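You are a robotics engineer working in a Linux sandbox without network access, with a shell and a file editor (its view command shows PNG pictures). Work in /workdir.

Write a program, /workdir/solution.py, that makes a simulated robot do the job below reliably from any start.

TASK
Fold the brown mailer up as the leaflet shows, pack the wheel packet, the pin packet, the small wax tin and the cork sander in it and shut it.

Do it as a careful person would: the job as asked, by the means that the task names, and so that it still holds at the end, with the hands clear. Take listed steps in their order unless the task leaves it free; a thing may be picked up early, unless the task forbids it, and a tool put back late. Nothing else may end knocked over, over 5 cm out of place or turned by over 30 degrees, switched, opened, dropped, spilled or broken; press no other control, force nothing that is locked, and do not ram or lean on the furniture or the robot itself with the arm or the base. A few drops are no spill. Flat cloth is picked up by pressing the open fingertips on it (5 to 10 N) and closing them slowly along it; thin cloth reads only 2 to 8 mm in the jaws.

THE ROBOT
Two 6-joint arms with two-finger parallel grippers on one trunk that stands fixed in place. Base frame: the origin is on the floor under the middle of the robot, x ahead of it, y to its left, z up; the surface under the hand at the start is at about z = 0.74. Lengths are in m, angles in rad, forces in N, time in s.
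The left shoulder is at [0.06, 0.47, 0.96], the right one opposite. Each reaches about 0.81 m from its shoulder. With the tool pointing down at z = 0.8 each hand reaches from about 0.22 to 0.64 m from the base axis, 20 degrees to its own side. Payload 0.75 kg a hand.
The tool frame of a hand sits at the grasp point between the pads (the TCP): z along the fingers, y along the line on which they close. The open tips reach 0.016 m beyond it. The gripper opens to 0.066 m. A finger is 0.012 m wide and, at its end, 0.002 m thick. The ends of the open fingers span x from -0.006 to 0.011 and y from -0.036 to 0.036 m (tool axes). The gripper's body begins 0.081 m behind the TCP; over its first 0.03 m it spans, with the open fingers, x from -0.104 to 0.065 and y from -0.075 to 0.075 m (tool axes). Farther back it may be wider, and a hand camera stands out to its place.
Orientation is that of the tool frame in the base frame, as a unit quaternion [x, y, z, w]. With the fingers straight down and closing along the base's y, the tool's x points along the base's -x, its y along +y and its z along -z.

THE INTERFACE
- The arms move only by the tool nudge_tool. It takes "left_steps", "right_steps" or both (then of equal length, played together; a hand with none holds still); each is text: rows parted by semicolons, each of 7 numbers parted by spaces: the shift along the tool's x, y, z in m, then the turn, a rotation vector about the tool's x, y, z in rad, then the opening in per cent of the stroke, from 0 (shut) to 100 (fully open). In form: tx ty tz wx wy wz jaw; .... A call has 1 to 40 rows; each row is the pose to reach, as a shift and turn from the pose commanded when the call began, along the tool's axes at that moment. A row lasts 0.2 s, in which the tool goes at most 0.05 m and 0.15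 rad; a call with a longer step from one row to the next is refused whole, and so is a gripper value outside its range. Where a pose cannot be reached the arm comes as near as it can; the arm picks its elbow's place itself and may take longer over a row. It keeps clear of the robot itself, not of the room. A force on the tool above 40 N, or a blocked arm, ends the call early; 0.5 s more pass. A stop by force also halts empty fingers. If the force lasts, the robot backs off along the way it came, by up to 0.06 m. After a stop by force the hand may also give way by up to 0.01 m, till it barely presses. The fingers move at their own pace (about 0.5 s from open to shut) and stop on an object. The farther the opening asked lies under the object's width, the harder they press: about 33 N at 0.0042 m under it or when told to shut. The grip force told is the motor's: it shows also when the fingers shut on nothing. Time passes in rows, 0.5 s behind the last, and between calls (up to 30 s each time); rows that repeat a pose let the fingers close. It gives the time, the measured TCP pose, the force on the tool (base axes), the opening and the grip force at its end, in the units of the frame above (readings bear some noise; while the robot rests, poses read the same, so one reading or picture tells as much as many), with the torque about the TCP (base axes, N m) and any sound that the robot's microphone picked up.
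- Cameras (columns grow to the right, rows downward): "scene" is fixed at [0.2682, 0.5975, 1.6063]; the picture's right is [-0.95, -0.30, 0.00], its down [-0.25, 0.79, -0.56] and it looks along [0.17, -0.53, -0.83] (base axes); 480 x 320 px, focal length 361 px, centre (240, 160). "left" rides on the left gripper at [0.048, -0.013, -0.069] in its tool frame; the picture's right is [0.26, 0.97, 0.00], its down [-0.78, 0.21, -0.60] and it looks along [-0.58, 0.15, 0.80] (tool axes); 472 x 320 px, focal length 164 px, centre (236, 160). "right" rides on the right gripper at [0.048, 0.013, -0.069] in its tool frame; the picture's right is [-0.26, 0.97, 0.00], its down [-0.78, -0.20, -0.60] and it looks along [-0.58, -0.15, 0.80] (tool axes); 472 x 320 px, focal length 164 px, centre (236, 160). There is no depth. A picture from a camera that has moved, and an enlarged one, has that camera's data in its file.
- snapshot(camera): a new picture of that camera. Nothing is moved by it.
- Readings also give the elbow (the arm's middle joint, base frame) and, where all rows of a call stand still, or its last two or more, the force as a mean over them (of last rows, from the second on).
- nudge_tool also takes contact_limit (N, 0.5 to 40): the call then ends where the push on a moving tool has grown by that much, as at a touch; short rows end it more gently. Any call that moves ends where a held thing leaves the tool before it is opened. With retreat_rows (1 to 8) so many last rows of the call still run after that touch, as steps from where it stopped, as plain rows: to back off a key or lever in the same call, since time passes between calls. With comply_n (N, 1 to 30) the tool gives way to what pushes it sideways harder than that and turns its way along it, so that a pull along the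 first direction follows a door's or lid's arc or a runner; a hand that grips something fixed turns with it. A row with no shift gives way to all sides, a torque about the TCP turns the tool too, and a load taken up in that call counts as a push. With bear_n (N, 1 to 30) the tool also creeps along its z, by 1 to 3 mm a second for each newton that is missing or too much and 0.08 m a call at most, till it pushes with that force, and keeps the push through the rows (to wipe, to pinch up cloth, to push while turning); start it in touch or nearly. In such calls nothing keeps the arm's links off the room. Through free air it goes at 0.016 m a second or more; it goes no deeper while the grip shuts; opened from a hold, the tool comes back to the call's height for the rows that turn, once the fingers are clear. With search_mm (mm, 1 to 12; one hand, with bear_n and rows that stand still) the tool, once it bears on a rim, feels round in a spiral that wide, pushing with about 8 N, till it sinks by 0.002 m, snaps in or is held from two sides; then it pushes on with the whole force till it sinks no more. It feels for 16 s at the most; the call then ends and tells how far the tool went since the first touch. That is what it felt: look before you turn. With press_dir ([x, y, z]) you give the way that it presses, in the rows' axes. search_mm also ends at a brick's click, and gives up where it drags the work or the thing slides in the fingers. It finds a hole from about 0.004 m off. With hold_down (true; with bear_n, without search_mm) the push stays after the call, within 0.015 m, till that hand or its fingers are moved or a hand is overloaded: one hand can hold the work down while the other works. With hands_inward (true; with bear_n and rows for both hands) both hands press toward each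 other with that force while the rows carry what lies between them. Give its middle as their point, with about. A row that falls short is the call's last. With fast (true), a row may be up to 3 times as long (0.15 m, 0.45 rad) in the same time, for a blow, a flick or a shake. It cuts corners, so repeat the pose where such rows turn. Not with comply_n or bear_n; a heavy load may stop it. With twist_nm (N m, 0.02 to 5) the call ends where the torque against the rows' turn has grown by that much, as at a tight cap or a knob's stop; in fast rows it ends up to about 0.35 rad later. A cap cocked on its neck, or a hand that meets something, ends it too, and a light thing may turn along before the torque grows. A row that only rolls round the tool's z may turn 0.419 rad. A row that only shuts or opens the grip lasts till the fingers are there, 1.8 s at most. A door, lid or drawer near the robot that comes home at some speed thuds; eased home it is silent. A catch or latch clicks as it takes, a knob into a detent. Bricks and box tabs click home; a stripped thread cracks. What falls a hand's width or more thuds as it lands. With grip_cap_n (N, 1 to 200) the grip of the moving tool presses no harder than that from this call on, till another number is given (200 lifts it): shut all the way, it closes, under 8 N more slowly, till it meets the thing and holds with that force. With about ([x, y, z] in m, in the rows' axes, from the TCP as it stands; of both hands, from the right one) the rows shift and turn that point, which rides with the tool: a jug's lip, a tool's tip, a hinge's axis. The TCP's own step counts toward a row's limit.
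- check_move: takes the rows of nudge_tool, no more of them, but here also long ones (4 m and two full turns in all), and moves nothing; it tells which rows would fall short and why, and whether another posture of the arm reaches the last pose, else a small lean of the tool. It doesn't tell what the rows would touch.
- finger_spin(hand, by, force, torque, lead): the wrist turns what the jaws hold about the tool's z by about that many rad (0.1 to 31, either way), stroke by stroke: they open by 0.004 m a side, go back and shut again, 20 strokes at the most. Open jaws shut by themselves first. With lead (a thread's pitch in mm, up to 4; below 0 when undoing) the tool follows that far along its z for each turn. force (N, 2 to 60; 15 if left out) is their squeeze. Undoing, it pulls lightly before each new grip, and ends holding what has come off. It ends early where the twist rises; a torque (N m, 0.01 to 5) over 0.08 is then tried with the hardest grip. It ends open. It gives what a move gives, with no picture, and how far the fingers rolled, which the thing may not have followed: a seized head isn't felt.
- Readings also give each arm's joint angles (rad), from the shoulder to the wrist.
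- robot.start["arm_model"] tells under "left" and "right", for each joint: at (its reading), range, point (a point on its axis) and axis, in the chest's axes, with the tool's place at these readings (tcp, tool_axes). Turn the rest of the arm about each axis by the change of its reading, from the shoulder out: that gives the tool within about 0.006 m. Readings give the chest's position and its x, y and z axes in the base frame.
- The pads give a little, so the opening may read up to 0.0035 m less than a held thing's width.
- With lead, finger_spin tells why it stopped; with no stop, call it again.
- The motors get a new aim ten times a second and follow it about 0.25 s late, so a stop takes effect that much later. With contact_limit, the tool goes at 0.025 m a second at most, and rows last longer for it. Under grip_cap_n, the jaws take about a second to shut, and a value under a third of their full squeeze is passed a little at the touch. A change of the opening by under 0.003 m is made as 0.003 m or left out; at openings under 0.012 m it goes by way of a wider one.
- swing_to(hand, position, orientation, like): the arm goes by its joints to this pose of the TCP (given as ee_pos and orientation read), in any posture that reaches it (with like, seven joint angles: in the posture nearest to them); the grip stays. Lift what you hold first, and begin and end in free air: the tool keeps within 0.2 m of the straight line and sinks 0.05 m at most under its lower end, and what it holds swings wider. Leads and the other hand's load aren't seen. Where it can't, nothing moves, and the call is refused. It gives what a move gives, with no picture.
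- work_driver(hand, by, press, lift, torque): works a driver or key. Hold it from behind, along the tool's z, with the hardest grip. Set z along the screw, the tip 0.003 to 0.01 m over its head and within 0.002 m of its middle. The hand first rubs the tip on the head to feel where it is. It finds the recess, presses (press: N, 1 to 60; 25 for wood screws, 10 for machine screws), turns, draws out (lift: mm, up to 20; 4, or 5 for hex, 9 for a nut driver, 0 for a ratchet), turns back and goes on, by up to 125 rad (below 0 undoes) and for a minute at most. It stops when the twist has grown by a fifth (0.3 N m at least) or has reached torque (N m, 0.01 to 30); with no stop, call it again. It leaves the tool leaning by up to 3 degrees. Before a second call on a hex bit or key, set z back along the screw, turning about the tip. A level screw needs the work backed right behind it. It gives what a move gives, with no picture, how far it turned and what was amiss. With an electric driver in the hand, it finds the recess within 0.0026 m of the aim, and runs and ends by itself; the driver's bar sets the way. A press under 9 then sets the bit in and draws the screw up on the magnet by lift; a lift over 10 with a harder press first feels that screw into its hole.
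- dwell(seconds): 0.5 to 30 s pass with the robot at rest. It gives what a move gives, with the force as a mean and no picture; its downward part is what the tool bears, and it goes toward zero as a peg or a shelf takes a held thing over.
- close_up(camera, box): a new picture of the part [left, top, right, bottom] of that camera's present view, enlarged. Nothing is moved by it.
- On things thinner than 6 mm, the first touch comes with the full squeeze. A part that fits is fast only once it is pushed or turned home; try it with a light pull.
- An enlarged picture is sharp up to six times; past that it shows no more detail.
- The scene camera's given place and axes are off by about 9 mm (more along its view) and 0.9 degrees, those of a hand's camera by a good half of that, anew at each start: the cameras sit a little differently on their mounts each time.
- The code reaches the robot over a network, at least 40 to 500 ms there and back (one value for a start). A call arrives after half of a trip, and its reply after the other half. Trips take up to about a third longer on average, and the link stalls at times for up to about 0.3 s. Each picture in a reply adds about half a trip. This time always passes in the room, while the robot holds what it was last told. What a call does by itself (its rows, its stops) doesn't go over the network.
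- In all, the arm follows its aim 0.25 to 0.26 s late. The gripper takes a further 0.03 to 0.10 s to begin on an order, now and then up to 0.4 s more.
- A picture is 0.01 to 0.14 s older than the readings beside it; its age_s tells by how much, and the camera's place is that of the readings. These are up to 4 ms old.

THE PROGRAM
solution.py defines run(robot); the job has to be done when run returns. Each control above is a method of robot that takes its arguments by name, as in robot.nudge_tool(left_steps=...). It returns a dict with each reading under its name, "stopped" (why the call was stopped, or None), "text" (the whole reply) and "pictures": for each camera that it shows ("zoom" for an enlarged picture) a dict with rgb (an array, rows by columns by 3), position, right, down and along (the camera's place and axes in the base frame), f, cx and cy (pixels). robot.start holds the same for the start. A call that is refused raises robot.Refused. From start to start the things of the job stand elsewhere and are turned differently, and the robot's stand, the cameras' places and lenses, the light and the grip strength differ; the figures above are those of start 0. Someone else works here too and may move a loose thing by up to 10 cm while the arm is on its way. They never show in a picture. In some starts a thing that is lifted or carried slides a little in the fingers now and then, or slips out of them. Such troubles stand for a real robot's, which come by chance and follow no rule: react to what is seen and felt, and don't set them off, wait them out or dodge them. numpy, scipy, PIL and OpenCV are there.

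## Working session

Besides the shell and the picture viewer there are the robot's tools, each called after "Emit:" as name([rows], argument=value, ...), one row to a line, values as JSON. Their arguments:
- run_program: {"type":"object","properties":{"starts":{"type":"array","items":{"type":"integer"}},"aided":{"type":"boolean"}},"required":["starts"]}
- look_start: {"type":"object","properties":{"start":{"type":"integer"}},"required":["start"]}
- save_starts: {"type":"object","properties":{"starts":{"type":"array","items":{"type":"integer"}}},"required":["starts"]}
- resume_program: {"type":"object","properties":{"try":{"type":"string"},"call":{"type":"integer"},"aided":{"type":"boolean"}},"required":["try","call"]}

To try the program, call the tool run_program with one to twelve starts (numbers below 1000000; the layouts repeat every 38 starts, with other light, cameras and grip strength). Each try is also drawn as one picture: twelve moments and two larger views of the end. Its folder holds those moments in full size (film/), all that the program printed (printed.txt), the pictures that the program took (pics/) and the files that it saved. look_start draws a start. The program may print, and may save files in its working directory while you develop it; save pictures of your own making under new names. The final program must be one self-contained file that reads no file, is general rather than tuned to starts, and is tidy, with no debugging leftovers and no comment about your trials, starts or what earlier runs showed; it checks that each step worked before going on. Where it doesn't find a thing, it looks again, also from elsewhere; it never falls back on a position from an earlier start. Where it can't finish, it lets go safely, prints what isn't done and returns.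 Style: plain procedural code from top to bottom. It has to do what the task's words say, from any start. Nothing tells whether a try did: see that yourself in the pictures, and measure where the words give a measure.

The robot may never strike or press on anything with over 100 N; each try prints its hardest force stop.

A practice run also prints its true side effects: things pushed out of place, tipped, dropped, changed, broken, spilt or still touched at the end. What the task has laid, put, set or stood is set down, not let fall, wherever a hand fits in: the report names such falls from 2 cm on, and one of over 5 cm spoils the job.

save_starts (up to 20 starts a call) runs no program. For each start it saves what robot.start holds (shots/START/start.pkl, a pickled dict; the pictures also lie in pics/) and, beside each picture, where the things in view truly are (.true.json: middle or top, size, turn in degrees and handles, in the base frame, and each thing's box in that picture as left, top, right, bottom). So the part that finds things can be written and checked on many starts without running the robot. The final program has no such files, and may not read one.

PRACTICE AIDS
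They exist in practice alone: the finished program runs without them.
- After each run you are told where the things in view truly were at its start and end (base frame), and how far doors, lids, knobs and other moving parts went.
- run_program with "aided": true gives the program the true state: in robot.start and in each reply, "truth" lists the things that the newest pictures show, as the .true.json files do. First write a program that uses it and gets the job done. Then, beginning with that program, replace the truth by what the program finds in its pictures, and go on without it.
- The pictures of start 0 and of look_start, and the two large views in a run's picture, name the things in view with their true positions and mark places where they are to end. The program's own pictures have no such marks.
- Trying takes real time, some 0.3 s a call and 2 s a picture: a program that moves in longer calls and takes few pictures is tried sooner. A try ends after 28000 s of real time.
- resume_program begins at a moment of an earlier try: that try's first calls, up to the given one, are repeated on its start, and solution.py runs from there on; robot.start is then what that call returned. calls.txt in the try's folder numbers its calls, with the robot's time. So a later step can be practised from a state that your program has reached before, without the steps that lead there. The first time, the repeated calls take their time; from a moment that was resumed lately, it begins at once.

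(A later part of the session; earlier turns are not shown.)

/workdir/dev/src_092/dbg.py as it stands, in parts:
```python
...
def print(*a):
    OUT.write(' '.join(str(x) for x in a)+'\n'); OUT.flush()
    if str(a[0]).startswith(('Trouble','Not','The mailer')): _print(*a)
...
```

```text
truly, at the start (base frame, m): brown mailer middle [0.348, 0.163, 0.741], turned -100.0 degrees; wheel packet middle [0.423, -0.106, 0.765], turned -6.0 degrees; brown mailer inside top [0.351, 0.163, 0.743], turned -100.0 degrees; pin packet middle [0.421, -0.178, 0.765], turned 7.0 degrees; small wax tin middle [0.329, -0.106, 0.765], turned -90.0 degrees; cork sander middle [0.329, -0.178, 0.765], turned -12.0 degrees; goods board middle [0.375, -0.14, 0.748], turned -90.0 degrees; brown mailer right outer wall middle [0.326, 0.043, 0.741], turned to -0.0 degrees (shut 90.0, open 0.0); brown mailer front wall middle [0.264, 0.178, 0.741], turned to 0.0 degrees (shut 90.0, open 0.0); brown mailer right front ear middle [0.245, 0.065, 0.741], turned to -0.0 degrees (shut 90.0, open 0.0); brown mailer back wall middle [0.432, 0.149, 0.741], turned to -0.0 degrees (shut 90.0, open 0.0); brown mailer right wall top middle [0.321, 0.011, 0.741], turned to 0.0 degrees (shut 90.0, open 0.0); brown mailer right back ear middle [0.41, 0.036, 0.741], turned to 0.0 degrees (shut 90.0, open 0.0); brown mailer right inner wall middle [0.315, -0.02, 0.741], turned to 0.0 degrees (shut 90.0, open 0.0); brown mailer left outer wall middle [0.369, 0.284, 0.741], turned to -0.0 degrees (shut 90.0, open 0.0); brown mailer left front ear middle [0.285, 0.291, 0.741], turned to -0.0 degrees (shut 90.0, open 0.0)
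truly, at the end (base frame, m): goods board middle [0.375, -0.14, 0.748], turned -90.0 degrees; brown mailer left wall top middle [0.407, 0.316, 0.799], turned to 91.9 degrees (shut 90.0, open 0.0); brown mailer left inner wall middle [0.407, 0.312, 0.771], turned to 87.4 degrees (shut 90.0, open 0.0); brown mailer lid middle [0.417, 0.226, 0.797], turned to 91.5 degrees (shut 90.0, open 0.0); brown mailer front wall middle [0.36, 0.22, 0.77], turned to 89.3 degrees (shut 90.0, open 0.0); brown mailer back wall middle [0.472, 0.232, 0.771], turned to 91.0 degrees (shut 90.0, open 0.0)
truly, parts that move: brown mailer right outer wall turns from 90 (shut) to 0 (open) degrees: -0 at the start, -3.6 to 90.4 on the way, 89.5 at the end; brown mailer front wall turns from 90 (shut) to 0 (open) degrees: 0 at the start, 0 to 155.5 on the way, 89.3 at the end; brown mailer right front ear turns from 90 (shut) to 0 (open) degrees: -0 at the start, -26.8 to 120.4 on the way, 89.5 at the end; brown mailer back wall turns from 90 (shut) to 0 (open) degrees: -0 at the start, -0.1 to 154.3 on the way, 91 at the end; brown mailer right wall top turns from 90 (shut) to 0 (open) degrees: 0 at the start, -0.5 to 98.5 on the way, 94 at the end; brown mailer right back ear turns from 90 (shut) to 0 (open) degrees: 0 at the start, -23.6 to 157.4 on the way, 89.5 at the end; brown mailer right inner wall turns from 90 (shut) to 0 (open) degrees: 0 at the start, 0 to 110.5 on the way, 85.3 at the end; brown mailer left outer wall turns from 90 (shut) to 0 (open) degrees: -0 at the start, -0.3 to 90.4 on the way, 89.5 at the end
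The mailer is folded, packed and shut.

start 1052: the program ran to its end; ended at 2320 s after 1147 calls; force stops 0; side effects: none; picture: runs/093_start1052/film.png
truly, at the start (base frame, m): brown mailer middle [0.45, 0.256, 0.741], turned -56.0 degrees; wheel packet middle [0.519, -0.014, 0.765], turned -3.0 degrees; brown mailer inside top [0.453, 0.259, 0.743], turned -56.0 degrees; pin packet middle [0.521, -0.086, 0.765], turned 10.0 degrees; small wax tin middle [0.425, -0.019, 0.765], turned -87.0 degrees; cork sander middle [0.429, -0.091, 0.765], turned -9.0 degrees; brown mailer front wall middle [0.379, 0.209, 0.741], turned to 0.0 degrees (shut 90.0, open 0.0); brown mailer left front ear middle [0.316, 0.305, 0.741], turned to -0.0 degrees (shut 90.0, open 0.0); goods board middle [0.473, -0.05, 0.748], turned -87.0 degrees; brown mailer right front ear middle [0.443, 0.114, 0.741], turned to -0.0 degrees (shut 90.0, open 0.0); brown mailer left outer wall middle [0.382, 0.358, 0.741], turned to -0.0 degrees (shut 90.0, open 0.0); brown mailer right outer wall middle [0.518, 0.154, 0.741], turned to -0.0 degrees (shut 90.0, open 0.0); brown mailer left wall top middle [0.364, 0.385, 0.741], turned to 0.0 degrees (shut 90.0, open 0.0); brown mailer back wall middle [0.521, 0.304, 0.741], turned to -0.0 degrees (shut 90.0, open 0.0); brown mailer right wall top middle [0.536, 0.127, 0.741], turned to 0.0 degrees (shut 90.0, open 0.0); brown mailer left inner wall middle [0.346, 0.412, 0.741], turned to 0.0 degrees (shut 90.0, open 0.0)
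truly, at the end (base frame, m): brown mailer left wall top middle [0.412, 0.315, 0.799], turned to 92.1 degrees (shut 90.0, open 0.0); brown mailer left outer wall middle [0.412, 0.318, 0.771], turned to 89.5 degrees (shut 90.0, open 0.0); brown mailer left inner wall middle [0.413, 0.311, 0.771], turned to 87.2 degrees (shut 90.0, open 0.0); brown mailer left lid wing middle [0.413, 0.307, 0.776], turned to 88.9 degrees (shut 90.0, open 0.0); goods board middle [0.473, -0.05, 0.748], turned -87.0 degrees; brown mailer lid middle [0.421, 0.225, 0.797], turned to 91.5 degrees (shut 90.0, open 0.0); brown mailer front wall middle [0.364, 0.22, 0.77], turned to 89.3 degrees (shut 90.0, open 0.0); brown mailer back wall middle [0.476, 0.23, 0.771], turned to 91.0 degrees (shut 90.0, open 0.0)
truly, parts that move: brown mailer front wall turns from 90 (shut) to 0 (open) degrees: 0 at the start, 0 to 156 on the way, 89.3 at the end; brown mailer left front ear turns from 90 (shut) to 0 (open) degrees: -0 at the start, -56.5 to 149.2 on the way, 89.5 at the end; brown mailer right front ear turns from 90 (shut) to 0 (open) degrees: -0 at the start, -56.7 to 120.7 on the way, 89.5 at the end; brown mailer left outer wall turns from 90 (shut) to 0 (open) degrees: -0 at the start, -0.8 to 90.5 on the way, 89.5 at the end; brown mailer right outer wall turns from 90 (shut) to 0 (open) degrees: -0 at the start, -3.1 to 90.4 on the way, 89.5 at the end; brown mailer left wall top turns from 90 (shut) to 0 (open) degrees: 0 at the start, -0.2 to 98.5 on the way, 92.1 at the end; brown mailer back wall turns from 90 (shut) to 0 (open) degrees: -0 at the start, -0.7 to 154.5 on the way, 91 at the end; brown mailer right wall top turns from 90 (shut) to 0 (open) degrees: 0 at the start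, -0.5 to 99.2 on the way, 93.7 at the end
The mailer is folded, packed and shut.

start 1053: the program ran to its end; ended at 2135 s after 1169 calls; force stops 0; side effects: none; picture: runs/093_start1053/film.png
truly, at the start (base frame, m): brown mailer middle [0.351, 0.218, 0.741], turned -76.0 degrees; wheel packet middle [0.423, -0.056, 0.765], turned -6.0 degrees; brown mailer inside top [0.355, 0.219, 0.743], turned -76.0 degrees; pin packet middle [0.421, -0.128, 0.765], turned 7.0 degrees; small wax tin middle [0.329, -0.056, 0.765], turned -90.0 degrees; cork sander middle [0.329, -0.128, 0.765], turned -12.0 degrees; goods board middle [0.375, -0.09, 0.748], turned -90.0 degrees; brown mailer front wall middle [0.268, 0.197, 0.741], turned to 0.0 degrees (shut 90.0, open 0.0); brown mailer back wall middle [0.434, 0.239, 0.741], turned to -0.0 degrees (shut 90.0, open 0.0); brown mailer left outer wall middle [0.321, 0.337, 0.741], turned to -0.0 degrees (shut 90.0, open 0.0); brown mailer left front ear middle [0.241, 0.308, 0.741], turned to -0.0 degrees (shut 90.0, open 0.0); brown mailer left back ear middle [0.404, 0.35, 0.741], turned to 0.0 degrees (shut 90.0, open 0.0); brown mailer left wall top middle [0.313, 0.368, 0.741], turned to 0.0 degrees (shut 90.0, open 0.0); brown mailer right outer wall middle [0.381, 0.099, 0.741], turned to -0.0 degrees (shut 90.0, open 0.0); brown mailer right front ear middle [0.297, 0.086, 0.741], turned to -0.0 degrees (shut 90.0, open 0.0); brown mailer right back ear middle [0.461, 0.127, 0.741], turned to 0.0 degrees (shut 90.0, open 0.0)
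truly, at the end (base frame, m): brown mailer left wall top middle [0.4, 0.314, 0.799], turned to 93.0 degrees (shut 90.0, open 0.0); goods board middle [0.375, -0.09, 0.748], turned -90.0 degrees; brown mailer left outer wall middle [0.4, 0.317, 0.771], turned to 89.5 degrees (shut 90.0, open 0.0); brown mailer left inner wall middle [0.401, 0.31, 0.771], turned to 86.3 degrees (shut 90.0, open 0.0); brown mailer left lid wing middle [0.402, 0.306, 0.776], turned to 89.5 degrees (shut 90.0, open 0.0); brown mailer lid middle [0.41, 0.224, 0.797], turned to 91.5 degrees (shut 90.0, open 0.0); brown mailer front wall middle [0.353, 0.218, 0.77], turned to 89.3 degrees (shut 90.0, open 0.0); brown mailer back wall middle [0.465, 0.23, 0.771], turned to 91.0 degrees (shut 90.0, open 0.0)
truly, parts that move: brown mailer front wall turns from 90 (shut) to 0 (open) degrees: 0 at the start, -0.1 to 155.6 on the way, 89.3 at the end; brown mailer back wall turns from 90 (shut) to 0 (open) degrees: -0 at the start, -0.5 to 154.1 on the way, 91 at the end; brown mailer left outer wall turns from 90 (shut) to 0 (open) degrees: -0 at the start, -0.1 to 90.4 on the way, 89.5 at the end; brown mailer left front ear turns from 90 (shut) to 0 (open) degrees: -0 at the start, -56 to 147.4 on the way, 89.5 at the end; brown mailer left back ear turns from 90 (shut) to 0 (open) degrees: 0 at the start, -56.7 to 146.2 on the way, 89.5 at the end; brown mailer left wall top turns from 90 (shut) to 0 (open) degrees: 0 at the start, 0 to 98.5 on the way, 93 at the end; brown mailer right outer wall turns from 90 (shut) to 0 (open) degrees: -0 at the start, -3.7 to 90.4 on the way, 89.5 at the end; brown mailer right front ear turns from 90 (shut) to 0 (open) degrees: -0 at the start, -27.4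 to 119.7 on the way, 89.5 at the end
The mailer is folded, packed and shut.

start 1054: the program ran to its end; ended at 2097 s after 1179 calls; force stops 0; side effects: none; picture: runs/093_start1054/film.png
truly, at the start (base frame, m): brown mailer middle [0.343, 0.082, 0.741], turned -127.0 degrees; wheel packet middle [0.423, -0.213, 0.765], turned -54.0 degrees; brown mailer inside top [0.346, 0.08, 0.743], turned -127.0 degrees; pin packet middle [0.369, -0.259, 0.765], turned -41.0 degrees; small wax tin middle [0.36, -0.143, 0.765], turned -138.0 degrees; cork sander middle [0.307, -0.191, 0.765], turned -60.0 degrees; brown mailer front wall middle [0.275, 0.133, 0.741], turned to 0.0 degrees (shut 90.0, open 0.0); brown mailer back wall middle [0.412, 0.031, 0.741], turned to -0.0 degrees (shut 90.0, open 0.0); goods board middle [0.366, -0.2, 0.748], turned -138.0 degrees; brown mailer left outer wall middle [0.416, 0.18, 0.741], turned to -0.0 degrees (shut 90.0, open 0.0); brown mailer left front ear middle [0.344, 0.224, 0.741], turned to -0.0 degrees (shut 90.0, open 0.0); brown mailer right outer wall middle [0.27, -0.016, 0.741], turned to -0.0 degrees (shut 90.0, open 0.0); brown mailer left back ear middle [0.479, 0.124, 0.741], turned to 0.0 degrees (shut 90.0, open 0.0); brown mailer left wall top middle [0.435, 0.206, 0.741], turned to 0.0 degrees (shut 90.0, open 0.0); brown mailer right back ear middle [0.342, -0.06, 0.741], turned to 0.0 degrees (shut 90.0, open 0.0); brown mailer right wall top middle [0.251, -0.042, 0.741], turned to 0.0 degrees (shut 90.0, open 0.0)
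truly, at the end (base frame, m): goods board middle [0.366, -0.2, 0.748], turned -138.0 degrees; brown mailer left wall top middle [0.409, 0.317, 0.799], turned to 92.1 degrees (shut 90.0, open 0.0); brown mailer left outer wall middle [0.409, 0.32, 0.771], turned to 89.5 degrees (shut 90.0, open 0.0); brown mailer left inner wall middle [0.409, 0.313, 0.771], turned to 87.2 degrees (shut 90.0, open 0.0); brown mailer lid middle [0.414, 0.227, 0.797], turned to 91.5 degrees (shut 90.0, open 0.0); brown mailer front wall middle [0.357, 0.224, 0.77], turned to 89.2 degrees (shut 90.0, open 0.0); brown mailer back wall middle [0.47, 0.23, 0.771], turned to 91.0 degrees (shut 90.0, open 0.0)
truly, parts that move: brown mailer front wall turns from 90 (shut) to 0 (open) degrees: 0 at the start, -0.7 to 155.5 on the way, 89.2 at the end; brown mailer back wall turns from 90 (shut) to 0 (open) degrees: -0 at the start, -0.3 to 153.2 on the way, 91 at the end; brown mailer left outer wall turns from 90 (shut) to 0 (open) degrees: -0 at the start, -0 to 90.4 on the way, 89.5 at the end; brown mailer left front ear turns from 90 (shut) to 0 (open) degrees: -0 at the start, -55.8 to 146.5 on the way, 89.5 at the end; brown mailer right outer wall turns from 90 (shut) to 0 (open) degrees: -0 at the start, -3.1 to 90.4 on the way, 89.5 at the end; brown mailer left back ear turns from 90 (shut) to 0 (open) degrees: 0 at the start, -53.9 to 144.8 on the way, 89.5 at the end; brown mailer left wall top turns from 90 (shut) to 0 (open) degrees: 0 at the start, -0.1 to 97.4 on the way, 92.1 at the end; brown mailer right back ear turns from 90 (shut) to 0 (open) degrees: 0 at the start, -20.7 to 158 on the way, 89.5 at the end
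The mailer is folded, packed and shut.

start 1055: the program ran to its end; ended at 2398 s after 1184 calls; force stops 1, the hardest at 40 N; side effects: none; picture: runs/093_start1055/film.png
truly, at the start (base frame, m): brown mailer middle [0.399, 0.175, 0.741], turned -62.0 degrees; wheel packet middle [0.333, -0.196, 0.765], turned -180.0 degrees; brown mailer inside top [0.403, 0.177, 0.743], turned -62.0 degrees; pin packet middle [0.327, -0.124, 0.765], turned -167.0 degrees; small wax tin middle [0.426, -0.186, 0.765], turned 96.0 degrees; cork sander middle [0.418, -0.114, 0.765], turned 174.0 degrees; brown mailer front wall middle [0.324, 0.135, 0.741], turned to 0.0 degrees (shut 90.0, open 0.0); brown mailer back wall middle [0.475, 0.216, 0.741], turned to -0.0 degrees (shut 90.0, open 0.0); brown mailer left outer wall middle [0.341, 0.283, 0.741], turned to -0.0 degrees (shut 90.0, open 0.0); brown mailer left front ear middle [0.271, 0.237, 0.741], turned to -0.0 degrees (shut 90.0, open 0.0); brown mailer right outer wall middle [0.457, 0.067, 0.741], turned to -0.0 degrees (shut 90.0, open 0.0); brown mailer right front ear middle [0.379, 0.034, 0.741], turned to -0.0 degrees (shut 90.0, open 0.0); goods board middle [0.377, -0.157, 0.748], turned 96.0 degrees; brown mailer left wall top middle [0.326, 0.312, 0.741], turned to 0.0 degrees (shut 90.0, open 0.0); brown mailer left back ear middle [0.419, 0.316, 0.741], turned to 0.0 degrees (shut 90.0, open 0.0); brown mailer right back ear middle [0.528, 0.114, 0.741], turned to 0.0 degrees (shut 90.0, open 0.0)
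truly, at the end (base frame, m): goods board middle [0.377, -0.157, 0.748], turned 96.0 degrees; brown mailer left wall top middle [0.405, 0.323, 0.799], turned to 92.6 degrees (shut 90.0, open 0.0); brown mailer left outer wall middle [0.405, 0.326, 0.771], turned to 89.5 degrees (shut 90.0, open 0.0); brown mailer left lid wing middle [0.407, 0.315, 0.776], turned to 90.2 degrees (shut 90.0, open 0.0); brown mailer lid middle [0.414, 0.233, 0.797], turned to 91.4 degrees (shut 90.0, open 0.0); brown mailer front wall middle [0.357, 0.228, 0.77], turned to 89.3 degrees (shut 90.0, open 0.0); brown mailer back wall middle [0.47, 0.238, 0.771], turned to 91.0 degrees (shut 90.0, open 0.0)
truly, parts that move: brown mailer front wall turns from 90 (shut) to 0 (open) degrees: 0 at the start, -0.1 to 155.9 on the way, 89.3 at the end; brown mailer back wall turns from 90 (shut) to 0 (open) degrees: -0 at the start, -0.5 to 154.2 on the way, 91 at the end; brown mailer left outer wall turns from 90 (shut) to 0 (open) degrees: -0 at the start, -0 to 90.4 on the way, 89.5 at the end; brown mailer left front ear turns from 90 (shut) to 0 (open) degrees: -0 at the start, -56.2 to 148.1 on the way, 89.5 at the end; brown mailer right outer wall turns from 90 (shut) to 0 (open) degrees: -0 at the start, -3.2 to 90.4 on the way, 89.6 at the end; brown mailer right front ear turns from 90 (shut) to 0 (open) degrees: -0 at the start, -28.6 to 116.3 on the way, 89.5 at the end; brown mailer left wall top turns from 90 (shut) to 0 (open) degrees: 0 at the start, -0.2 to 98.9 on the way, 92.6 at the end; brown mailer left back ear turns from 90 (shut) to 0 (open) degrees: 0 at the start, -55.6 to 146.6 on the way, 89.5 at the end
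Trouble: stopped in row 32 (left hand): the force on the tool passed its limit at 40 N (the readings are from after the stop); the commanded pose is now the measured one
The mailer is folded, packed and shut.

start 1056: the program ran to its end; ended at 2125 s after 1137 calls; force stops 0; side effects: none; picture: runs/093_start1056/film.png
truly, at the start (base frame, m): brown mailer middle [0.387, 0.138, 0.741], turned -68.0 degrees; wheel packet middle [0.365, -0.191, 0.765], turned 88.0 degrees; brown mailer inside top [0.39, 0.139, 0.743], turned -68.0 degrees; pin packet middle [0.437, -0.188, 0.765], turned 101.0 degrees; small wax tin middle [0.371, -0.285, 0.765], turned 4.0 degrees; cork sander middle [0.443, -0.28, 0.765], turned 82.0 degrees; goods board middle [0.402, -0.237, 0.748], turned 4.0 degrees; brown mailer front wall middle [0.308, 0.105, 0.741], turned to 0.0 degrees (shut 90.0, open 0.0); brown mailer right front ear middle [0.352, -0.001, 0.741], turned to -0.0 degrees (shut 90.0, open 0.0); brown mailer right outer wall middle [0.433, 0.024, 0.741], turned to -0.0 degrees (shut 90.0, open 0.0); brown mailer right wall top middle [0.446, -0.006, 0.741], turned to 0.0 degrees (shut 90.0, open 0.0); brown mailer left front ear middle [0.265, 0.212, 0.741], turned to -0.0 degrees (shut 90.0, open 0.0); brown mailer back wall middle [0.466, 0.17, 0.741], turned to -0.0 degrees (shut 90.0, open 0.0); brown mailer right inner wall middle [0.458, -0.035, 0.741], turned to 0.0 degrees (shut 90.0, open 0.0); brown mailer left outer wall middle [0.34, 0.251, 0.741], turned to -0.0 degrees (shut 90.0, open 0.0); brown mailer right back ear middle [0.508, 0.063, 0.741], turned to 0.0 degrees (shut 90.0, open 0.0)
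truly, at the end (base frame, m): goods board middle [0.402, -0.237, 0.748], turned 4.0 degrees; brown mailer left wall top middle [0.395, 0.317, 0.799], turned to 92.7 degrees (shut 90.0, open 0.0); brown mailer left outer wall middle [0.395, 0.321, 0.771], turned to 89.5 degrees (shut 90.0, open 0.0); brown mailer left inner wall middle [0.396, 0.314, 0.771], turned to 86.6 degrees (shut 90.0, open 0.0); brown mailer lid middle [0.407, 0.228, 0.797], turned to 91.4 degrees (shut 90.0, open 0.0); brown mailer front wall middle [0.35, 0.221, 0.77], turned to 89.3 degrees (shut 90.0, open 0.0); brown mailer back wall middle [0.462, 0.235, 0.771], turned to 91.0 degrees (shut 90.0, open 0.0)
truly, parts that move: brown mailer front wall turns from 90 (shut) to 0 (open) degrees: 0 at the start, 0 to 157.1 on the way, 89.3 at the end; brown mailer right front ear turns from 90 (shut) to 0 (open) degrees: -0 at the start, -59.9 to 115.3 on the way, 89.5 at the end; brown mailer right outer wall turns from 90 (shut) to 0 (open) degrees: -0 at the start, -2.4 to 90.4 on the way, 89.6 at the end; brown mailer right wall top turns from 90 (shut) to 0 (open) degrees: 0 at the start, -0.5 to 99.3 on the way, 94.7 at the end; brown mailer left front ear turns from 90 (shut) to 0 (open) degrees: -0 at the start, -58.3 to 148.2 on the way, 89.5 at the end; brown mailer back wall turns from 90 (shut) to 0 (open) degrees: -0 at the start, -0 to 153.6 on the way, 91 at the end; brown mailer right inner wall turns from 90 (shut) to 0 (open) degrees: 0 at the start, -0.1 to 110.3 on the way, 84.6 at the end; brown mailer left outer wall turns from 90 (shut) to 0 (open) degrees: -0 at the start, -0.1 to 90.4 on the way, 89.5 at the end
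The mailer is folded, packed and shut.

start 1057: the program ran to its end; ended at 2180 s after 1201 calls; force stops 0; side effects: none; picture: runs/093_start1057/film.png
truly, at the start (base frame, m): brown mailer middle [0.353, 0.286, 0.741], turned -70.0 degrees; wheel packet middle [0.478, -0.06, 0.765], turned -18.0 degrees; brown mailer inside top [0.357, 0.288, 0.743], turned -70.0 degrees; pin packet middle [0.461, -0.13, 0.765], turned -5.0 degrees; small wax tin middle [0.386, -0.04, 0.765], turned -102.0 degrees; cork sander middle [0.371, -0.111, 0.765], turned -24.0 degrees; brown mailer back wall middle [0.434, 0.315, 0.741], turned to -0.0 degrees (shut 90.0, open 0.0); brown mailer right outer wall middle [0.395, 0.171, 0.741], turned to -0.0 degrees (shut 90.0, open 0.0); brown mailer front wall middle [0.273, 0.257, 0.741], turned to 0.0 degrees (shut 90.0, open 0.0); brown mailer right back ear middle [0.471, 0.207, 0.741], turned to 0.0 degrees (shut 90.0, open 0.0); brown mailer right wall top middle [0.406, 0.141, 0.741], turned to 0.0 degrees (shut 90.0, open 0.0); brown mailer right front ear middle [0.313, 0.15, 0.741], turned to -0.0 degrees (shut 90.0, open 0.0); brown mailer right inner wall middle [0.416, 0.111, 0.741], turned to 0.0 degrees (shut 90.0, open 0.0); brown mailer left outer wall middle [0.311, 0.401, 0.741], turned to -0.0 degrees (shut 90.0, open 0.0); brown mailer lid middle [0.512, 0.344, 0.741], turned to -0.0 degrees (shut 90.0, open 0.0); goods board middle [0.424, -0.083, 0.748], turned -102.0 degrees
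truly, at the end (base frame, m): brown mailer left wall top middle [0.417, 0.315, 0.799], turned to 93.0 degrees (shut 90.0, open 0.0); brown mailer left inner wall middle [0.417, 0.312, 0.771], turned to 86.3 degrees (shut 90.0, open 0.0); goods board middle [0.424, -0.083, 0.748], turned -102.0 degrees; brown mailer lid middle [0.424, 0.226, 0.797], turned to 91.4 degrees (shut 90.0, open 0.0); brown mailer front wall middle [0.366, 0.221, 0.77], turned to 89.3 degrees (shut 90.0, open 0.0); brown mailer tuck flap middle [0.369, 0.222, 0.769], turned to 88.2 degrees (shut 90.0, open 0.0); brown mailer back wall middle [0.479, 0.23, 0.771], turned to 91.0 degrees (shut 90.0, open 0.0)
truly, parts that move: brown mailer back wall turns from 90 (shut) to 0 (open) degrees: -0 at the start, -0.1 to 154.6 on the way, 91 at the end; brown mailer right outer wall turns from 90 (shut) to 0 (open) degrees: -0 at the start, -2.8 to 90.4 on the way, 89.5 at the end; brown mailer front wall turns from 90 (shut) to 0 (open) degrees: 0 at the start, -0.7 to 156 on the way, 89.3 at the end; brown mailer right back ear turns from 90 (shut) to 0 (open) degrees: 0 at the start, -24 to 152.8 on the way, 89.5 at the end; brown mailer right wall top turns from 90 (shut) to 0 (open) degrees: 0 at the start, -0.5 to 99.3 on the way, 94.2 at the end; brown mailer right front ear turns from 90 (shut) to 0 (open) degrees: -0 at the start, -56.6 to 115.3 on the way, 89.5 at the end; brown mailer right inner wall turns from 90 (shut) to 0 (open) degrees: 0 at the start, 0 to 110.8 on the way, 85.1 at the end; brown mailer left outer wall turns from 90 (shut) to 0 (open) degrees: -0 at the start, -0.1 to 90.4 on the way, 89.5 at the end
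The mailer is folded, packed and shut.

start 1058: the program ran to its end; ended at 2425 s after 1201 calls; force stops 0; side effects: none; picture: runs/093_start1058/film.png
truly, at the start (base frame, m): brown mailer middle [0.328, 0.226, 0.741], turned -106.0 degrees; wheel packet middle [0.373, -0.21, 0.765], turned -119.0 degrees; brown mailer inside top [0.332, 0.225, 0.743], turned -106.0 degrees; pin packet middle [0.307, -0.18, 0.765], turned -106.0 degrees; small wax tin middle [0.409, -0.123, 0.765], turned 157.0 degrees; cork sander middle [0.343, -0.095, 0.765], turned -125.0 degrees; brown mailer right outer wall middle [0.293, 0.109, 0.741], turned to -0.0 degrees (shut 90.0, open 0.0); brown mailer right back ear middle [0.376, 0.092, 0.741], turned to 0.0 degrees (shut 90.0, open 0.0); brown mailer right wall top middle [0.284, 0.078, 0.741], turned to 0.0 degrees (shut 90.0, open 0.0); brown mailer right inner wall middle [0.275, 0.047, 0.741], turned to 0.0 degrees (shut 90.0, open 0.0); brown mailer back wall middle [0.41, 0.202, 0.741], turned to -0.0 degrees (shut 90.0, open 0.0); brown mailer right front ear middle [0.215, 0.14, 0.741], turned to -0.0 degrees (shut 90.0, open 0.0); goods board middle [0.36, -0.152, 0.748], turned 157.0 degrees; brown mailer front wall middle [0.246, 0.251, 0.741], turned to 0.0 degrees (shut 90.0, open 0.0); brown mailer right lid wing middle [0.462, 0.079, 0.741], turned to 0.0 degrees (shut 90.0, open 0.0); brown mailer lid middle [0.49, 0.178, 0.741], turned to -0.0 degrees (shut 90.0, open 0.0)
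truly, at the end (base frame, m): goods board middle [0.36, -0.152, 0.748], turned 157.0 degrees; brown mailer left wall top middle [0.403, 0.315, 0.799], turned to 92.8 degrees (shut 90.0, open 0.0); brown mailer left outer wall middle [0.402, 0.318, 0.771], turned to 89.5 degrees (shut 90.0, open 0.0); brown mailer left inner wall middle [0.403, 0.311, 0.771], turned to 86.5 degrees (shut 90.0, open 0.0); brown mailer left lid wing middle [0.404, 0.307, 0.776], turned to 90.9 degrees (shut 90.0, open 0.0); brown mailer lid middle [0.412, 0.225, 0.797], turned to 91.5 degrees (shut 90.0, open 0.0); brown mailer front wall middle [0.355, 0.22, 0.77], turned to 89.3 degrees (shut 90.0, open 0.0); brown mailer tuck flap middle [0.358, 0.22, 0.769], turned to 88.1 degrees (shut 90.0, open 0.0); brown mailer back wall middle [0.467, 0.231, 0.771], turned to 91.0 degrees (shut 90.0, open 0.0)
truly, parts that move: brown mailer right outer wall turns from 90 (shut) to 0 (open) degrees: -0 at the start, -3.1 to 90.4 on the way, 89.6 at the end; brown mailer right back ear turns from 90 (shut) to 0 (open) degrees: 0 at the start, -23.9 to 158.9 on the way, 89.5 at the end; brown mailer right wall top turns from 90 (shut) to 0 (open) degrees: 0 at the start, -0.5 to 99.2 on the way, 94.8 at the end; brown mailer right inner wall turns from 90 (shut) to 0 (open) degrees: 0 at the start, -0.1 to 110.6 on the way, 84.5 at the end; brown mailer back wall turns from 90 (shut) to 0 (open) degrees: -0 at the start, -0.5 to 154.4 on the way, 91 at the end; brown mailer right front ear turns from 90 (shut) to 0 (open) degrees: -0 at the start, -58.7 to 117.8 on the way, 89.5 at the end; brown mailer front wall turns from 90 (shut) to 0 (open) degrees: 0 at the start, 0 to 156.6 on the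 way, 89.3 at the end; brown mailer right lid wing turns from 90 (shut) to 0 (open) degrees: 0 at the start, 0 to 156 on the way, 90.3 at the end
The mailer is folded, packed and shut.

start 1059: the program ran to its end; ended at 2305 s after 1199 calls; force stops 0; side effects: none; picture: runs/093_start1059/film.png
truly, at the start (base frame, m): brown mailer middle [0.457, 0.192, 0.741], turned -58.0 degrees; wheel packet middle [0.468, -0.158, 0.765], turned 66.0 degrees; brown mailer inside top [0.461, 0.195, 0.743], turned -58.0 degrees; pin packet middle [0.536, -0.182, 0.765], turned 79.0 degrees; small wax tin middle [0.439, -0.248, 0.765], turned -18.0 degrees; cork sander middle [0.507, -0.27, 0.765], turned 60.0 degrees; goods board middle [0.485, -0.214, 0.748], turned -18.0 degrees; brown mailer front wall middle [0.385, 0.148, 0.741], turned to 0.0 degrees (shut 90.0, open 0.0); brown mailer right front ear middle [0.446, 0.051, 0.741], turned to -0.0 degrees (shut 90.0, open 0.0); brown mailer left front ear middle [0.325, 0.246, 0.741], turned to -0.0 degrees (shut 90.0, open 0.0); brown mailer right outer wall middle [0.521, 0.088, 0.741], turned to -0.0 degrees (shut 90.0, open 0.0); brown mailer right wall top middle [0.538, 0.06, 0.741], turned to 0.0 degrees (shut 90.0, open 0.0); brown mailer left outer wall middle [0.393, 0.297, 0.741], turned to -0.0 degrees (shut 90.0, open 0.0); brown mailer right inner wall middle [0.555, 0.033, 0.741], turned to 0.0 degrees (shut 90.0, open 0.0); brown mailer left wall top middle [0.376, 0.324, 0.741], turned to 0.0 degrees (shut 90.0, open 0.0); brown mailer back wall middle [0.53, 0.237, 0.741], turned to -0.0 degrees (shut 90.0, open 0.0)
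truly, at the end (base frame, m): goods board middle [0.485, -0.214, 0.748], turned -18.0 degrees; brown mailer left wall top middle [0.396, 0.313, 0.799], turned to 93.0 degrees (shut 90.0, open 0.0); brown mailer left outer wall middle [0.395, 0.317, 0.771], turned to 89.5 degrees (shut 90.0, open 0.0); brown mailer left inner wall middle [0.396, 0.31, 0.771], turned to 86.3 degrees (shut 90.0, open 0.0); brown mailer lid middle [0.404, 0.223, 0.797], turned to 91.4 degrees (shut 90.0, open 0.0); brown mailer front wall middle [0.347, 0.218, 0.77], turned to 89.3 degrees (shut 90.0, open 0.0); brown mailer back wall middle [0.46, 0.228, 0.771], turned to 91.0 degrees (shut 90.0, open 0.0)
truly, parts that move: brown mailer front wall turns from 90 (shut) to 0 (open) degrees: 0 at the start, 0 to 156 on the way, 89.3 at the end; brown mailer right front ear turns from 90 (shut) to 0 (open) degrees: -0 at the start, -56.5 to 113.9 on the way, 89.5 at the end; brown mailer left front ear turns from 90 (shut) to 0 (open) degrees: -0 at the start, -56 to 146.7 on the way, 89.5 at the end; brown mailer right outer wall turns from 90 (shut) to 0 (open) degrees: -0 at the start, -3.2 to 90.4 on the way, 89.5 at the end; brown mailer right wall top turns from 90 (shut) to 0 (open) degrees: 0 at the start, -0.5 to 98.5 on the way, 94.5 at the end; brown mailer left outer wall turns from 90 (shut) to 0 (open) degrees: -0 at the start, -0.7 to 90.4 on the way, 89.5 at the end; brown mailer right inner wall turns from 90 (shut) to 0 (open) degrees: 0 at the start, 0 to 109.8 on the way, 84.7 at the end; brown mailer left wall top turns from 90 (shut) to 0 (open) degrees: 0 at the start, -0.2 to 98.3 on the way, 93 at the end
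The mailer is folded, packed and shut.
```

```bash
cd /workdir; python3 dev/ends.py 93; python3 - <<'E'
import glob
for d in sorted(glob.glob('runs/093_start*')):
    L=[l.split() for l in open(d+'/calls.txt')]
    idx=[(L[i][0],L[i][1]) for i in range(4,len(L)-1) if L[i][3]=='swing_to' and L[i+1][3]=='swing_to']
    if idx:
        print(d[-4:],len(L),L[-1][1],idx)
        k=int(idx[0][0]); print(' '.join('%s:%s:%s'%(l[0],l[1],l[3][:2]) for l in L[k-30:k+12]))
E
```

```text
1055 1184 2398.2 [('225', '462.5')]
196:400.7:nu 197:403.1:nu 198:405.5:nu 199:406.5:sw 200:409.3:nu 201:411.6:nu 202:412.6:nu 203:414.4:nu 204:422.1:nu 205:423.3:dw 206:423.6:sn 207:426.8:nu 208:428.0:dw 209:428.3:sn 210:434.7:nu 211:435.6:nu 212:437.0:nu 213:438.2:nu 214:439.2:nu 215:440.2:nu 216:441.1:nu 217:442.1:nu 218:443.6:nu 219:444.9:nu 220:446.3:nu 221:447.7:nu 222:453.5:nu 223:454.5:nu 224:461.5:nu 225:462.5:sw 226:463.5:sw 227:464.7:nu 228:465.7:nu 229:467.4:nu 230:470.5:nu 231:471.6:sw 232:473.6:nu 233:475.0:dw 234:475.3:sn 235:478.9:nu 236:480.2:dw 237:480.4:sn
```

View /tmp/v.png

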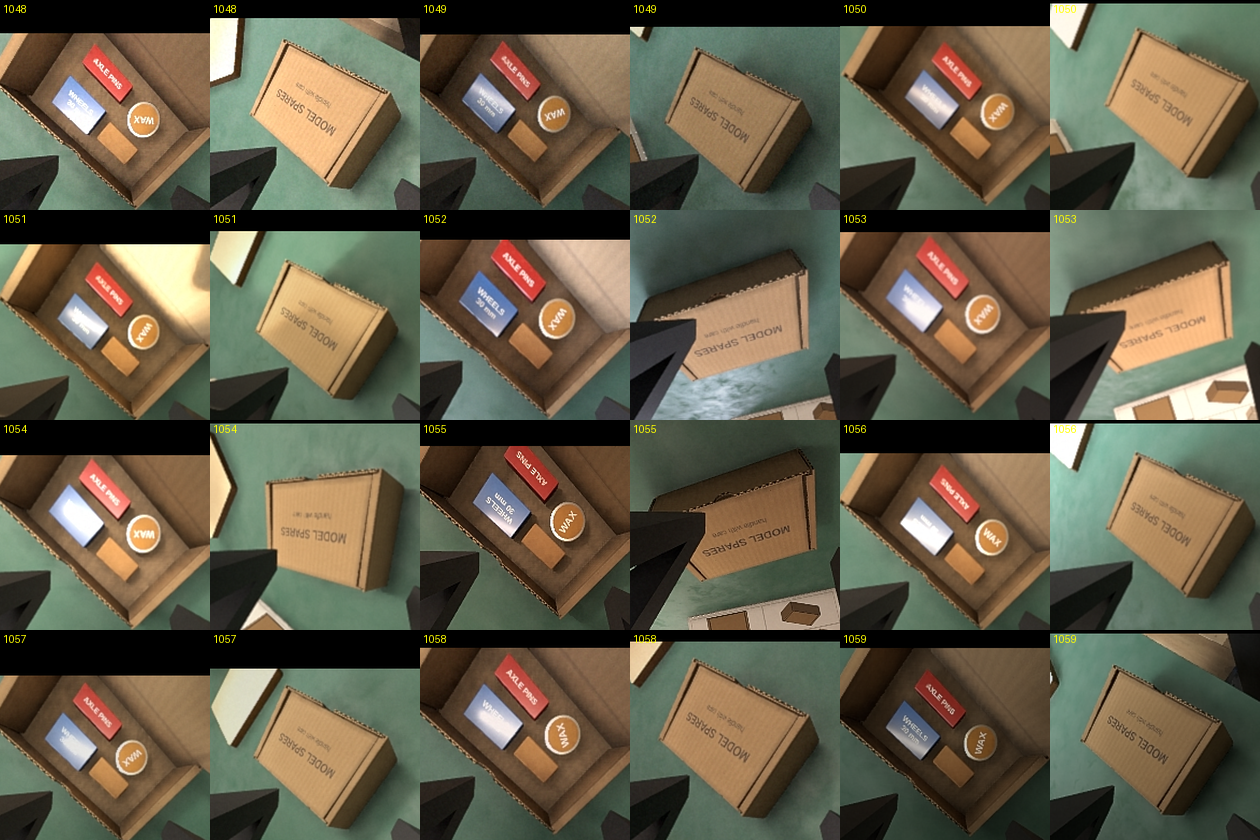

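Emit:
run_program(starts=[1060,1061,1062,1063,1064,1065,1066,1067,1068,1069,1070,1071])

```text
start 1060: the program ran to its end; ended at 2224 s after 1151 calls; force stops 0; side effects: none; picture: runs/094_start1060/film.png
truly, at the start (base frame, m): brown mailer middle [0.288, 0.22, 0.741], turned -97.0 degrees; wheel packet middle [0.381, -0.135, 0.765], turned -165.0 degrees; brown mailer inside top [0.292, 0.219, 0.743], turned -97.0 degrees; pin packet middle [0.357, -0.067, 0.765], turned -152.0 degrees; small wax tin middle [0.469, -0.102, 0.765], turned 111.0 degrees; cork sander middle [0.443, -0.035, 0.765], turned -171.0 degrees; brown mailer back wall middle [0.373, 0.209, 0.741], turned to -0.0 degrees (shut 90.0, open 0.0); brown mailer right inner wall middle [0.266, 0.034, 0.741], turned to 0.0 degrees (shut 90.0, open 0.0); brown mailer lid middle [0.456, 0.199, 0.741], turned to -0.0 degrees (shut 90.0, open 0.0); goods board middle [0.414, -0.086, 0.748], turned 111.0 degrees; brown mailer right wall top middle [0.269, 0.066, 0.741], turned to 0.0 degrees (shut 90.0, open 0.0); brown mailer right back ear middle [0.358, 0.096, 0.741], turned to 0.0 degrees (shut 90.0, open 0.0); brown mailer right lid wing middle [0.445, 0.097, 0.741], turned to 0.0 degrees (shut 90.0, open 0.0); brown mailer left back ear middle [0.386, 0.324, 0.741], turned to 0.0 degrees (shut 90.0, open 0.0); brown mailer right outer wall middle [0.273, 0.098, 0.741], turned to -0.0 degrees (shut 90.0, open 0.0); brown mailer left lid wing middle [0.47, 0.302, 0.741], turned to 0.0 degrees (shut 90.0, open 0.0)
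truly, at the end (base frame, m): brown mailer left wall top middle [0.401, 0.316, 0.799], turned to 92.6 degrees (shut 90.0, open 0.0); goods board middle [0.414, -0.086, 0.748], turned 111.0 degrees; brown mailer left outer wall middle [0.401, 0.319, 0.771], turned to 89.5 degrees (shut 90.0, open 0.0); brown mailer left inner wall middle [0.401, 0.312, 0.771], turned to 86.7 degrees (shut 90.0, open 0.0); brown mailer left lid wing middle [0.402, 0.308, 0.776], turned to 90.4 degrees (shut 90.0, open 0.0); brown mailer lid middle [0.409, 0.226, 0.797], turned to 91.5 degrees (shut 90.0, open 0.0); brown mailer front wall middle [0.352, 0.222, 0.77], turned to 89.3 degrees (shut 90.0, open 0.0); brown mailer back wall middle [0.464, 0.231, 0.771], turned to 90.9 degrees (shut 90.0, open 0.0)
truly, parts that move: brown mailer back wall turns from 90 (shut) to 0 (open) degrees: -0 at the start, -0.1 to 154.6 on the way, 90.9 at the end; brown mailer right inner wall turns from 90 (shut) to 0 (open) degrees: 0 at the start, 0 to 112 on the way, 84.6 at the end; brown mailer lid turns from 90 (shut) to 0 (open) degrees: -0 at the start, -11 to 91.5 on the way, 91.5 at the end; brown mailer right wall top turns from 90 (shut) to 0 (open) degrees: 0 at the start, -0.6 to 99.4 on the way, 94.7 at the end; brown mailer right back ear turns from 90 (shut) to 0 (open) degrees: 0 at the start, -23.9 to 154.9 on the way, 89.5 at the end; brown mailer right lid wing turns from 90 (shut) to 0 (open) degrees: 0 at the start, 0 to 155.7 on the way, 89.5 at the end; brown mailer left back ear turns from 90 (shut) to 0 (open) degrees: 0 at the start, -53.9 to 146.9 on the way, 89.5 at the end; brown mailer right outer wall turns from 90 (shut) to 0 (open) degrees: -0 at the start, -3.9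 to 90.4 on the way, 89.6 at the end
The mailer is folded, packed and shut.

start 1061: the program ran to its end; ended at 2146 s after 1216 calls; force stops 0; side effects: none; picture: runs/094_start1061/film.png
truly, at the start (base frame, m): brown mailer middle [0.402, 0.257, 0.741], turned -61.0 degrees; wheel packet middle [0.442, -0.12, 0.765], turned -116.0 degrees; brown mailer inside top [0.405, 0.259, 0.743], turned -61.0 degrees; pin packet middle [0.375, -0.093, 0.765], turned -103.0 degrees; small wax tin middle [0.474, -0.031, 0.765], turned 160.0 degrees; cork sander middle [0.407, -0.006, 0.765], turned -122.0 degrees; brown mailer back wall middle [0.476, 0.299, 0.741], turned to -0.0 degrees (shut 90.0, open 0.0); brown mailer left outer wall middle [0.342, 0.364, 0.741], turned to -0.0 degrees (shut 90.0, open 0.0); brown mailer left back ear middle [0.419, 0.398, 0.741], turned to 0.0 degrees (shut 90.0, open 0.0); brown mailer front wall middle [0.328, 0.215, 0.741], turned to 0.0 degrees (shut 90.0, open 0.0); brown mailer right outer wall middle [0.462, 0.15, 0.741], turned to -0.0 degrees (shut 90.0, open 0.0); brown mailer right back ear middle [0.531, 0.198, 0.741], turned to 0.0 degrees (shut 90.0, open 0.0); brown mailer lid middle [0.549, 0.34, 0.741], turned to -0.0 degrees (shut 90.0, open 0.0); brown mailer left wall top middle [0.326, 0.392, 0.741], turned to 0.0 degrees (shut 90.0, open 0.0); brown mailer left front ear middle [0.272, 0.316, 0.741], turned to -0.0 degrees (shut 90.0, open 0.0); brown mailer left lid wing middle [0.5, 0.43, 0.741], turned to 0.0 degrees (shut 90.0, open 0.0)
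truly, at the end (base frame, m): brown mailer left wall top middle [0.408, 0.309, 0.799], turned to 93.3 degrees (shut 90.0, open 0.0); brown mailer left outer wall middle [0.407, 0.312, 0.771], turned to 89.5 degrees (shut 90.0, open 0.0); brown mailer left inner wall middle [0.408, 0.305, 0.771], turned to 86.0 degrees (shut 90.0, open 0.0); goods board middle [0.426, -0.063, 0.748], turned 160.0 degrees; brown mailer lid middle [0.418, 0.219, 0.797], turned to 91.5 degrees (shut 90.0, open 0.0); brown mailer front wall middle [0.361, 0.213, 0.77], turned to 89.3 degrees (shut 90.0, open 0.0); brown mailer back wall middle [0.473, 0.226, 0.771], turned to 90.9 degrees (shut 90.0, open 0.0)
truly, parts that move: brown mailer back wall turns from 90 (shut) to 0 (open) degrees: -0 at the start, -0.4 to 153.9 on the way, 90.9 at the end; brown mailer left outer wall turns from 90 (shut) to 0 (open) degrees: -0 at the start, -0.4 to 90.4 on the way, 89.5 at the end; brown mailer left back ear turns from 90 (shut) to 0 (open) degrees: 0 at the start, -54.8 to 144.6 on the way, 89.5 at the end; brown mailer front wall turns from 90 (shut) to 0 (open) degrees: 0 at the start, -0.6 to 155.9 on the way, 89.3 at the end; brown mailer right outer wall turns from 90 (shut) to 0 (open) degrees: -0 at the start, -2.9 to 90.4 on the way, 89.5 at the end; brown mailer right back ear turns from 90 (shut) to 0 (open) degrees: 0 at the start, -22.2 to 157.3 on the way, 89.5 at the end; brown mailer lid turns from 90 (shut) to 0 (open) degrees: -0 at the start, -9.9 to 91.5 on the way, 91.5 at the end; brown mailer left wall top turns from 90 (shut) to 0 (open) degrees: 0 at the start, 0 to 98.3 on the way, 93.3 at the end
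The mailer is folded, packed and shut.

start 1062: the program ran to its end; ended at 2362 s after 1162 calls; force stops 0; side effects: none; picture: runs/094_start1062/film.png
truly, at the start (base frame, m): brown mailer middle [0.33, 0.13, 0.741], turned -84.0 degrees; wheel packet middle [0.423, -0.206, 0.765], turned -6.0 degrees; brown mailer inside top [0.334, 0.13, 0.743], turned -84.0 degrees; pin packet middle [0.421, -0.278, 0.765], turned 7.0 degrees; small wax tin middle [0.329, -0.206, 0.765], turned -90.0 degrees; cork sander middle [0.329, -0.278, 0.765], turned -12.0 degrees; brown mailer right outer wall middle [0.343, 0.008, 0.741], turned to -0.0 degrees (shut 90.0, open 0.0); brown mailer right wall top middle [0.346, -0.024, 0.741], turned to 0.0 degrees (shut 90.0, open 0.0); brown mailer right back ear middle [0.426, 0.024, 0.741], turned to 0.0 degrees (shut 90.0, open 0.0); brown mailer right inner wall middle [0.35, -0.056, 0.741], turned to 0.0 degrees (shut 90.0, open 0.0); brown mailer right front ear middle [0.258, 0.007, 0.741], turned to -0.0 degrees (shut 90.0, open 0.0); brown mailer back wall middle [0.416, 0.139, 0.741], turned to -0.0 degrees (shut 90.0, open 0.0); brown mailer front wall middle [0.246, 0.121, 0.741], turned to 0.0 degrees (shut 90.0, open 0.0); brown mailer right lid wing middle [0.51, 0.045, 0.741], turned to 0.0 degrees (shut 90.0, open 0.0); goods board middle [0.375, -0.24, 0.748], turned -90.0 degrees; brown mailer lid middle [0.499, 0.147, 0.741], turned to -0.0 degrees (shut 90.0, open 0.0)
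truly, at the end (base frame, m): goods board middle [0.375, -0.24, 0.748], turned -90.0 degrees; brown mailer left wall top middle [0.412, 0.309, 0.799], turned to 92.9 degrees (shut 90.0, open 0.0); brown mailer left outer wall middle [0.411, 0.312, 0.771], turned to 89.5 degrees (shut 90.0, open 0.0); brown mailer left lid wing middle [0.413, 0.301, 0.776], turned to 90.2 degrees (shut 90.0, open 0.0); brown mailer lid middle [0.424, 0.219, 0.797], turned to 91.3 degrees (shut 90.0, open 0.0); brown mailer front wall middle [0.367, 0.212, 0.77], turned to 89.3 degrees (shut 90.0, open 0.0); brown mailer back wall middle [0.479, 0.226, 0.771], turned to 91.1 degrees (shut 90.0, open 0.0)
truly, parts that move: brown mailer right outer wall turns from 90 (shut) to 0 (open) degrees: -0 at the start, -3.2 to 90.4 on the way, 89.5 at the end; brown mailer right wall top turns from 90 (shut) to 0 (open) degrees: 0 at the start, -0.6 to 98.4 on the way, 94.1 at the end; brown mailer right back ear turns from 90 (shut) to 0 (open) degrees: 0 at the start, -21 to 162.6 on the way, 89.5 at the end; brown mailer right inner wall turns from 90 (shut) to 0 (open) degrees: 0 at the start, 0 to 112.9 on the way, 85.1 at the end; brown mailer right front ear turns from 90 (shut) to 0 (open) degrees: -0 at the start, -57.4 to 120.2 on the way, 89.5 at the end; brown mailer back wall turns from 90 (shut) to 0 (open) degrees: -0 at the start, -0.4 to 153.1 on the way, 91.1 at the end; brown mailer front wall turns from 90 (shut) to 0 (open) degrees: 0 at the start, -0.5 to 156.3 on the way, 89.3 at the end; brown mailer right lid wing turns from 90 (shut) to 0 (open) degrees: 0 at the start, 0 to 156.5 on the way, 89.5 at the end
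The mailer is folded, packed and shut.

start 1063: the program ran to its end; ended at 2561 s after 1159 calls; force stops 0; side effects: none; picture: runs/094_start1063/film.png
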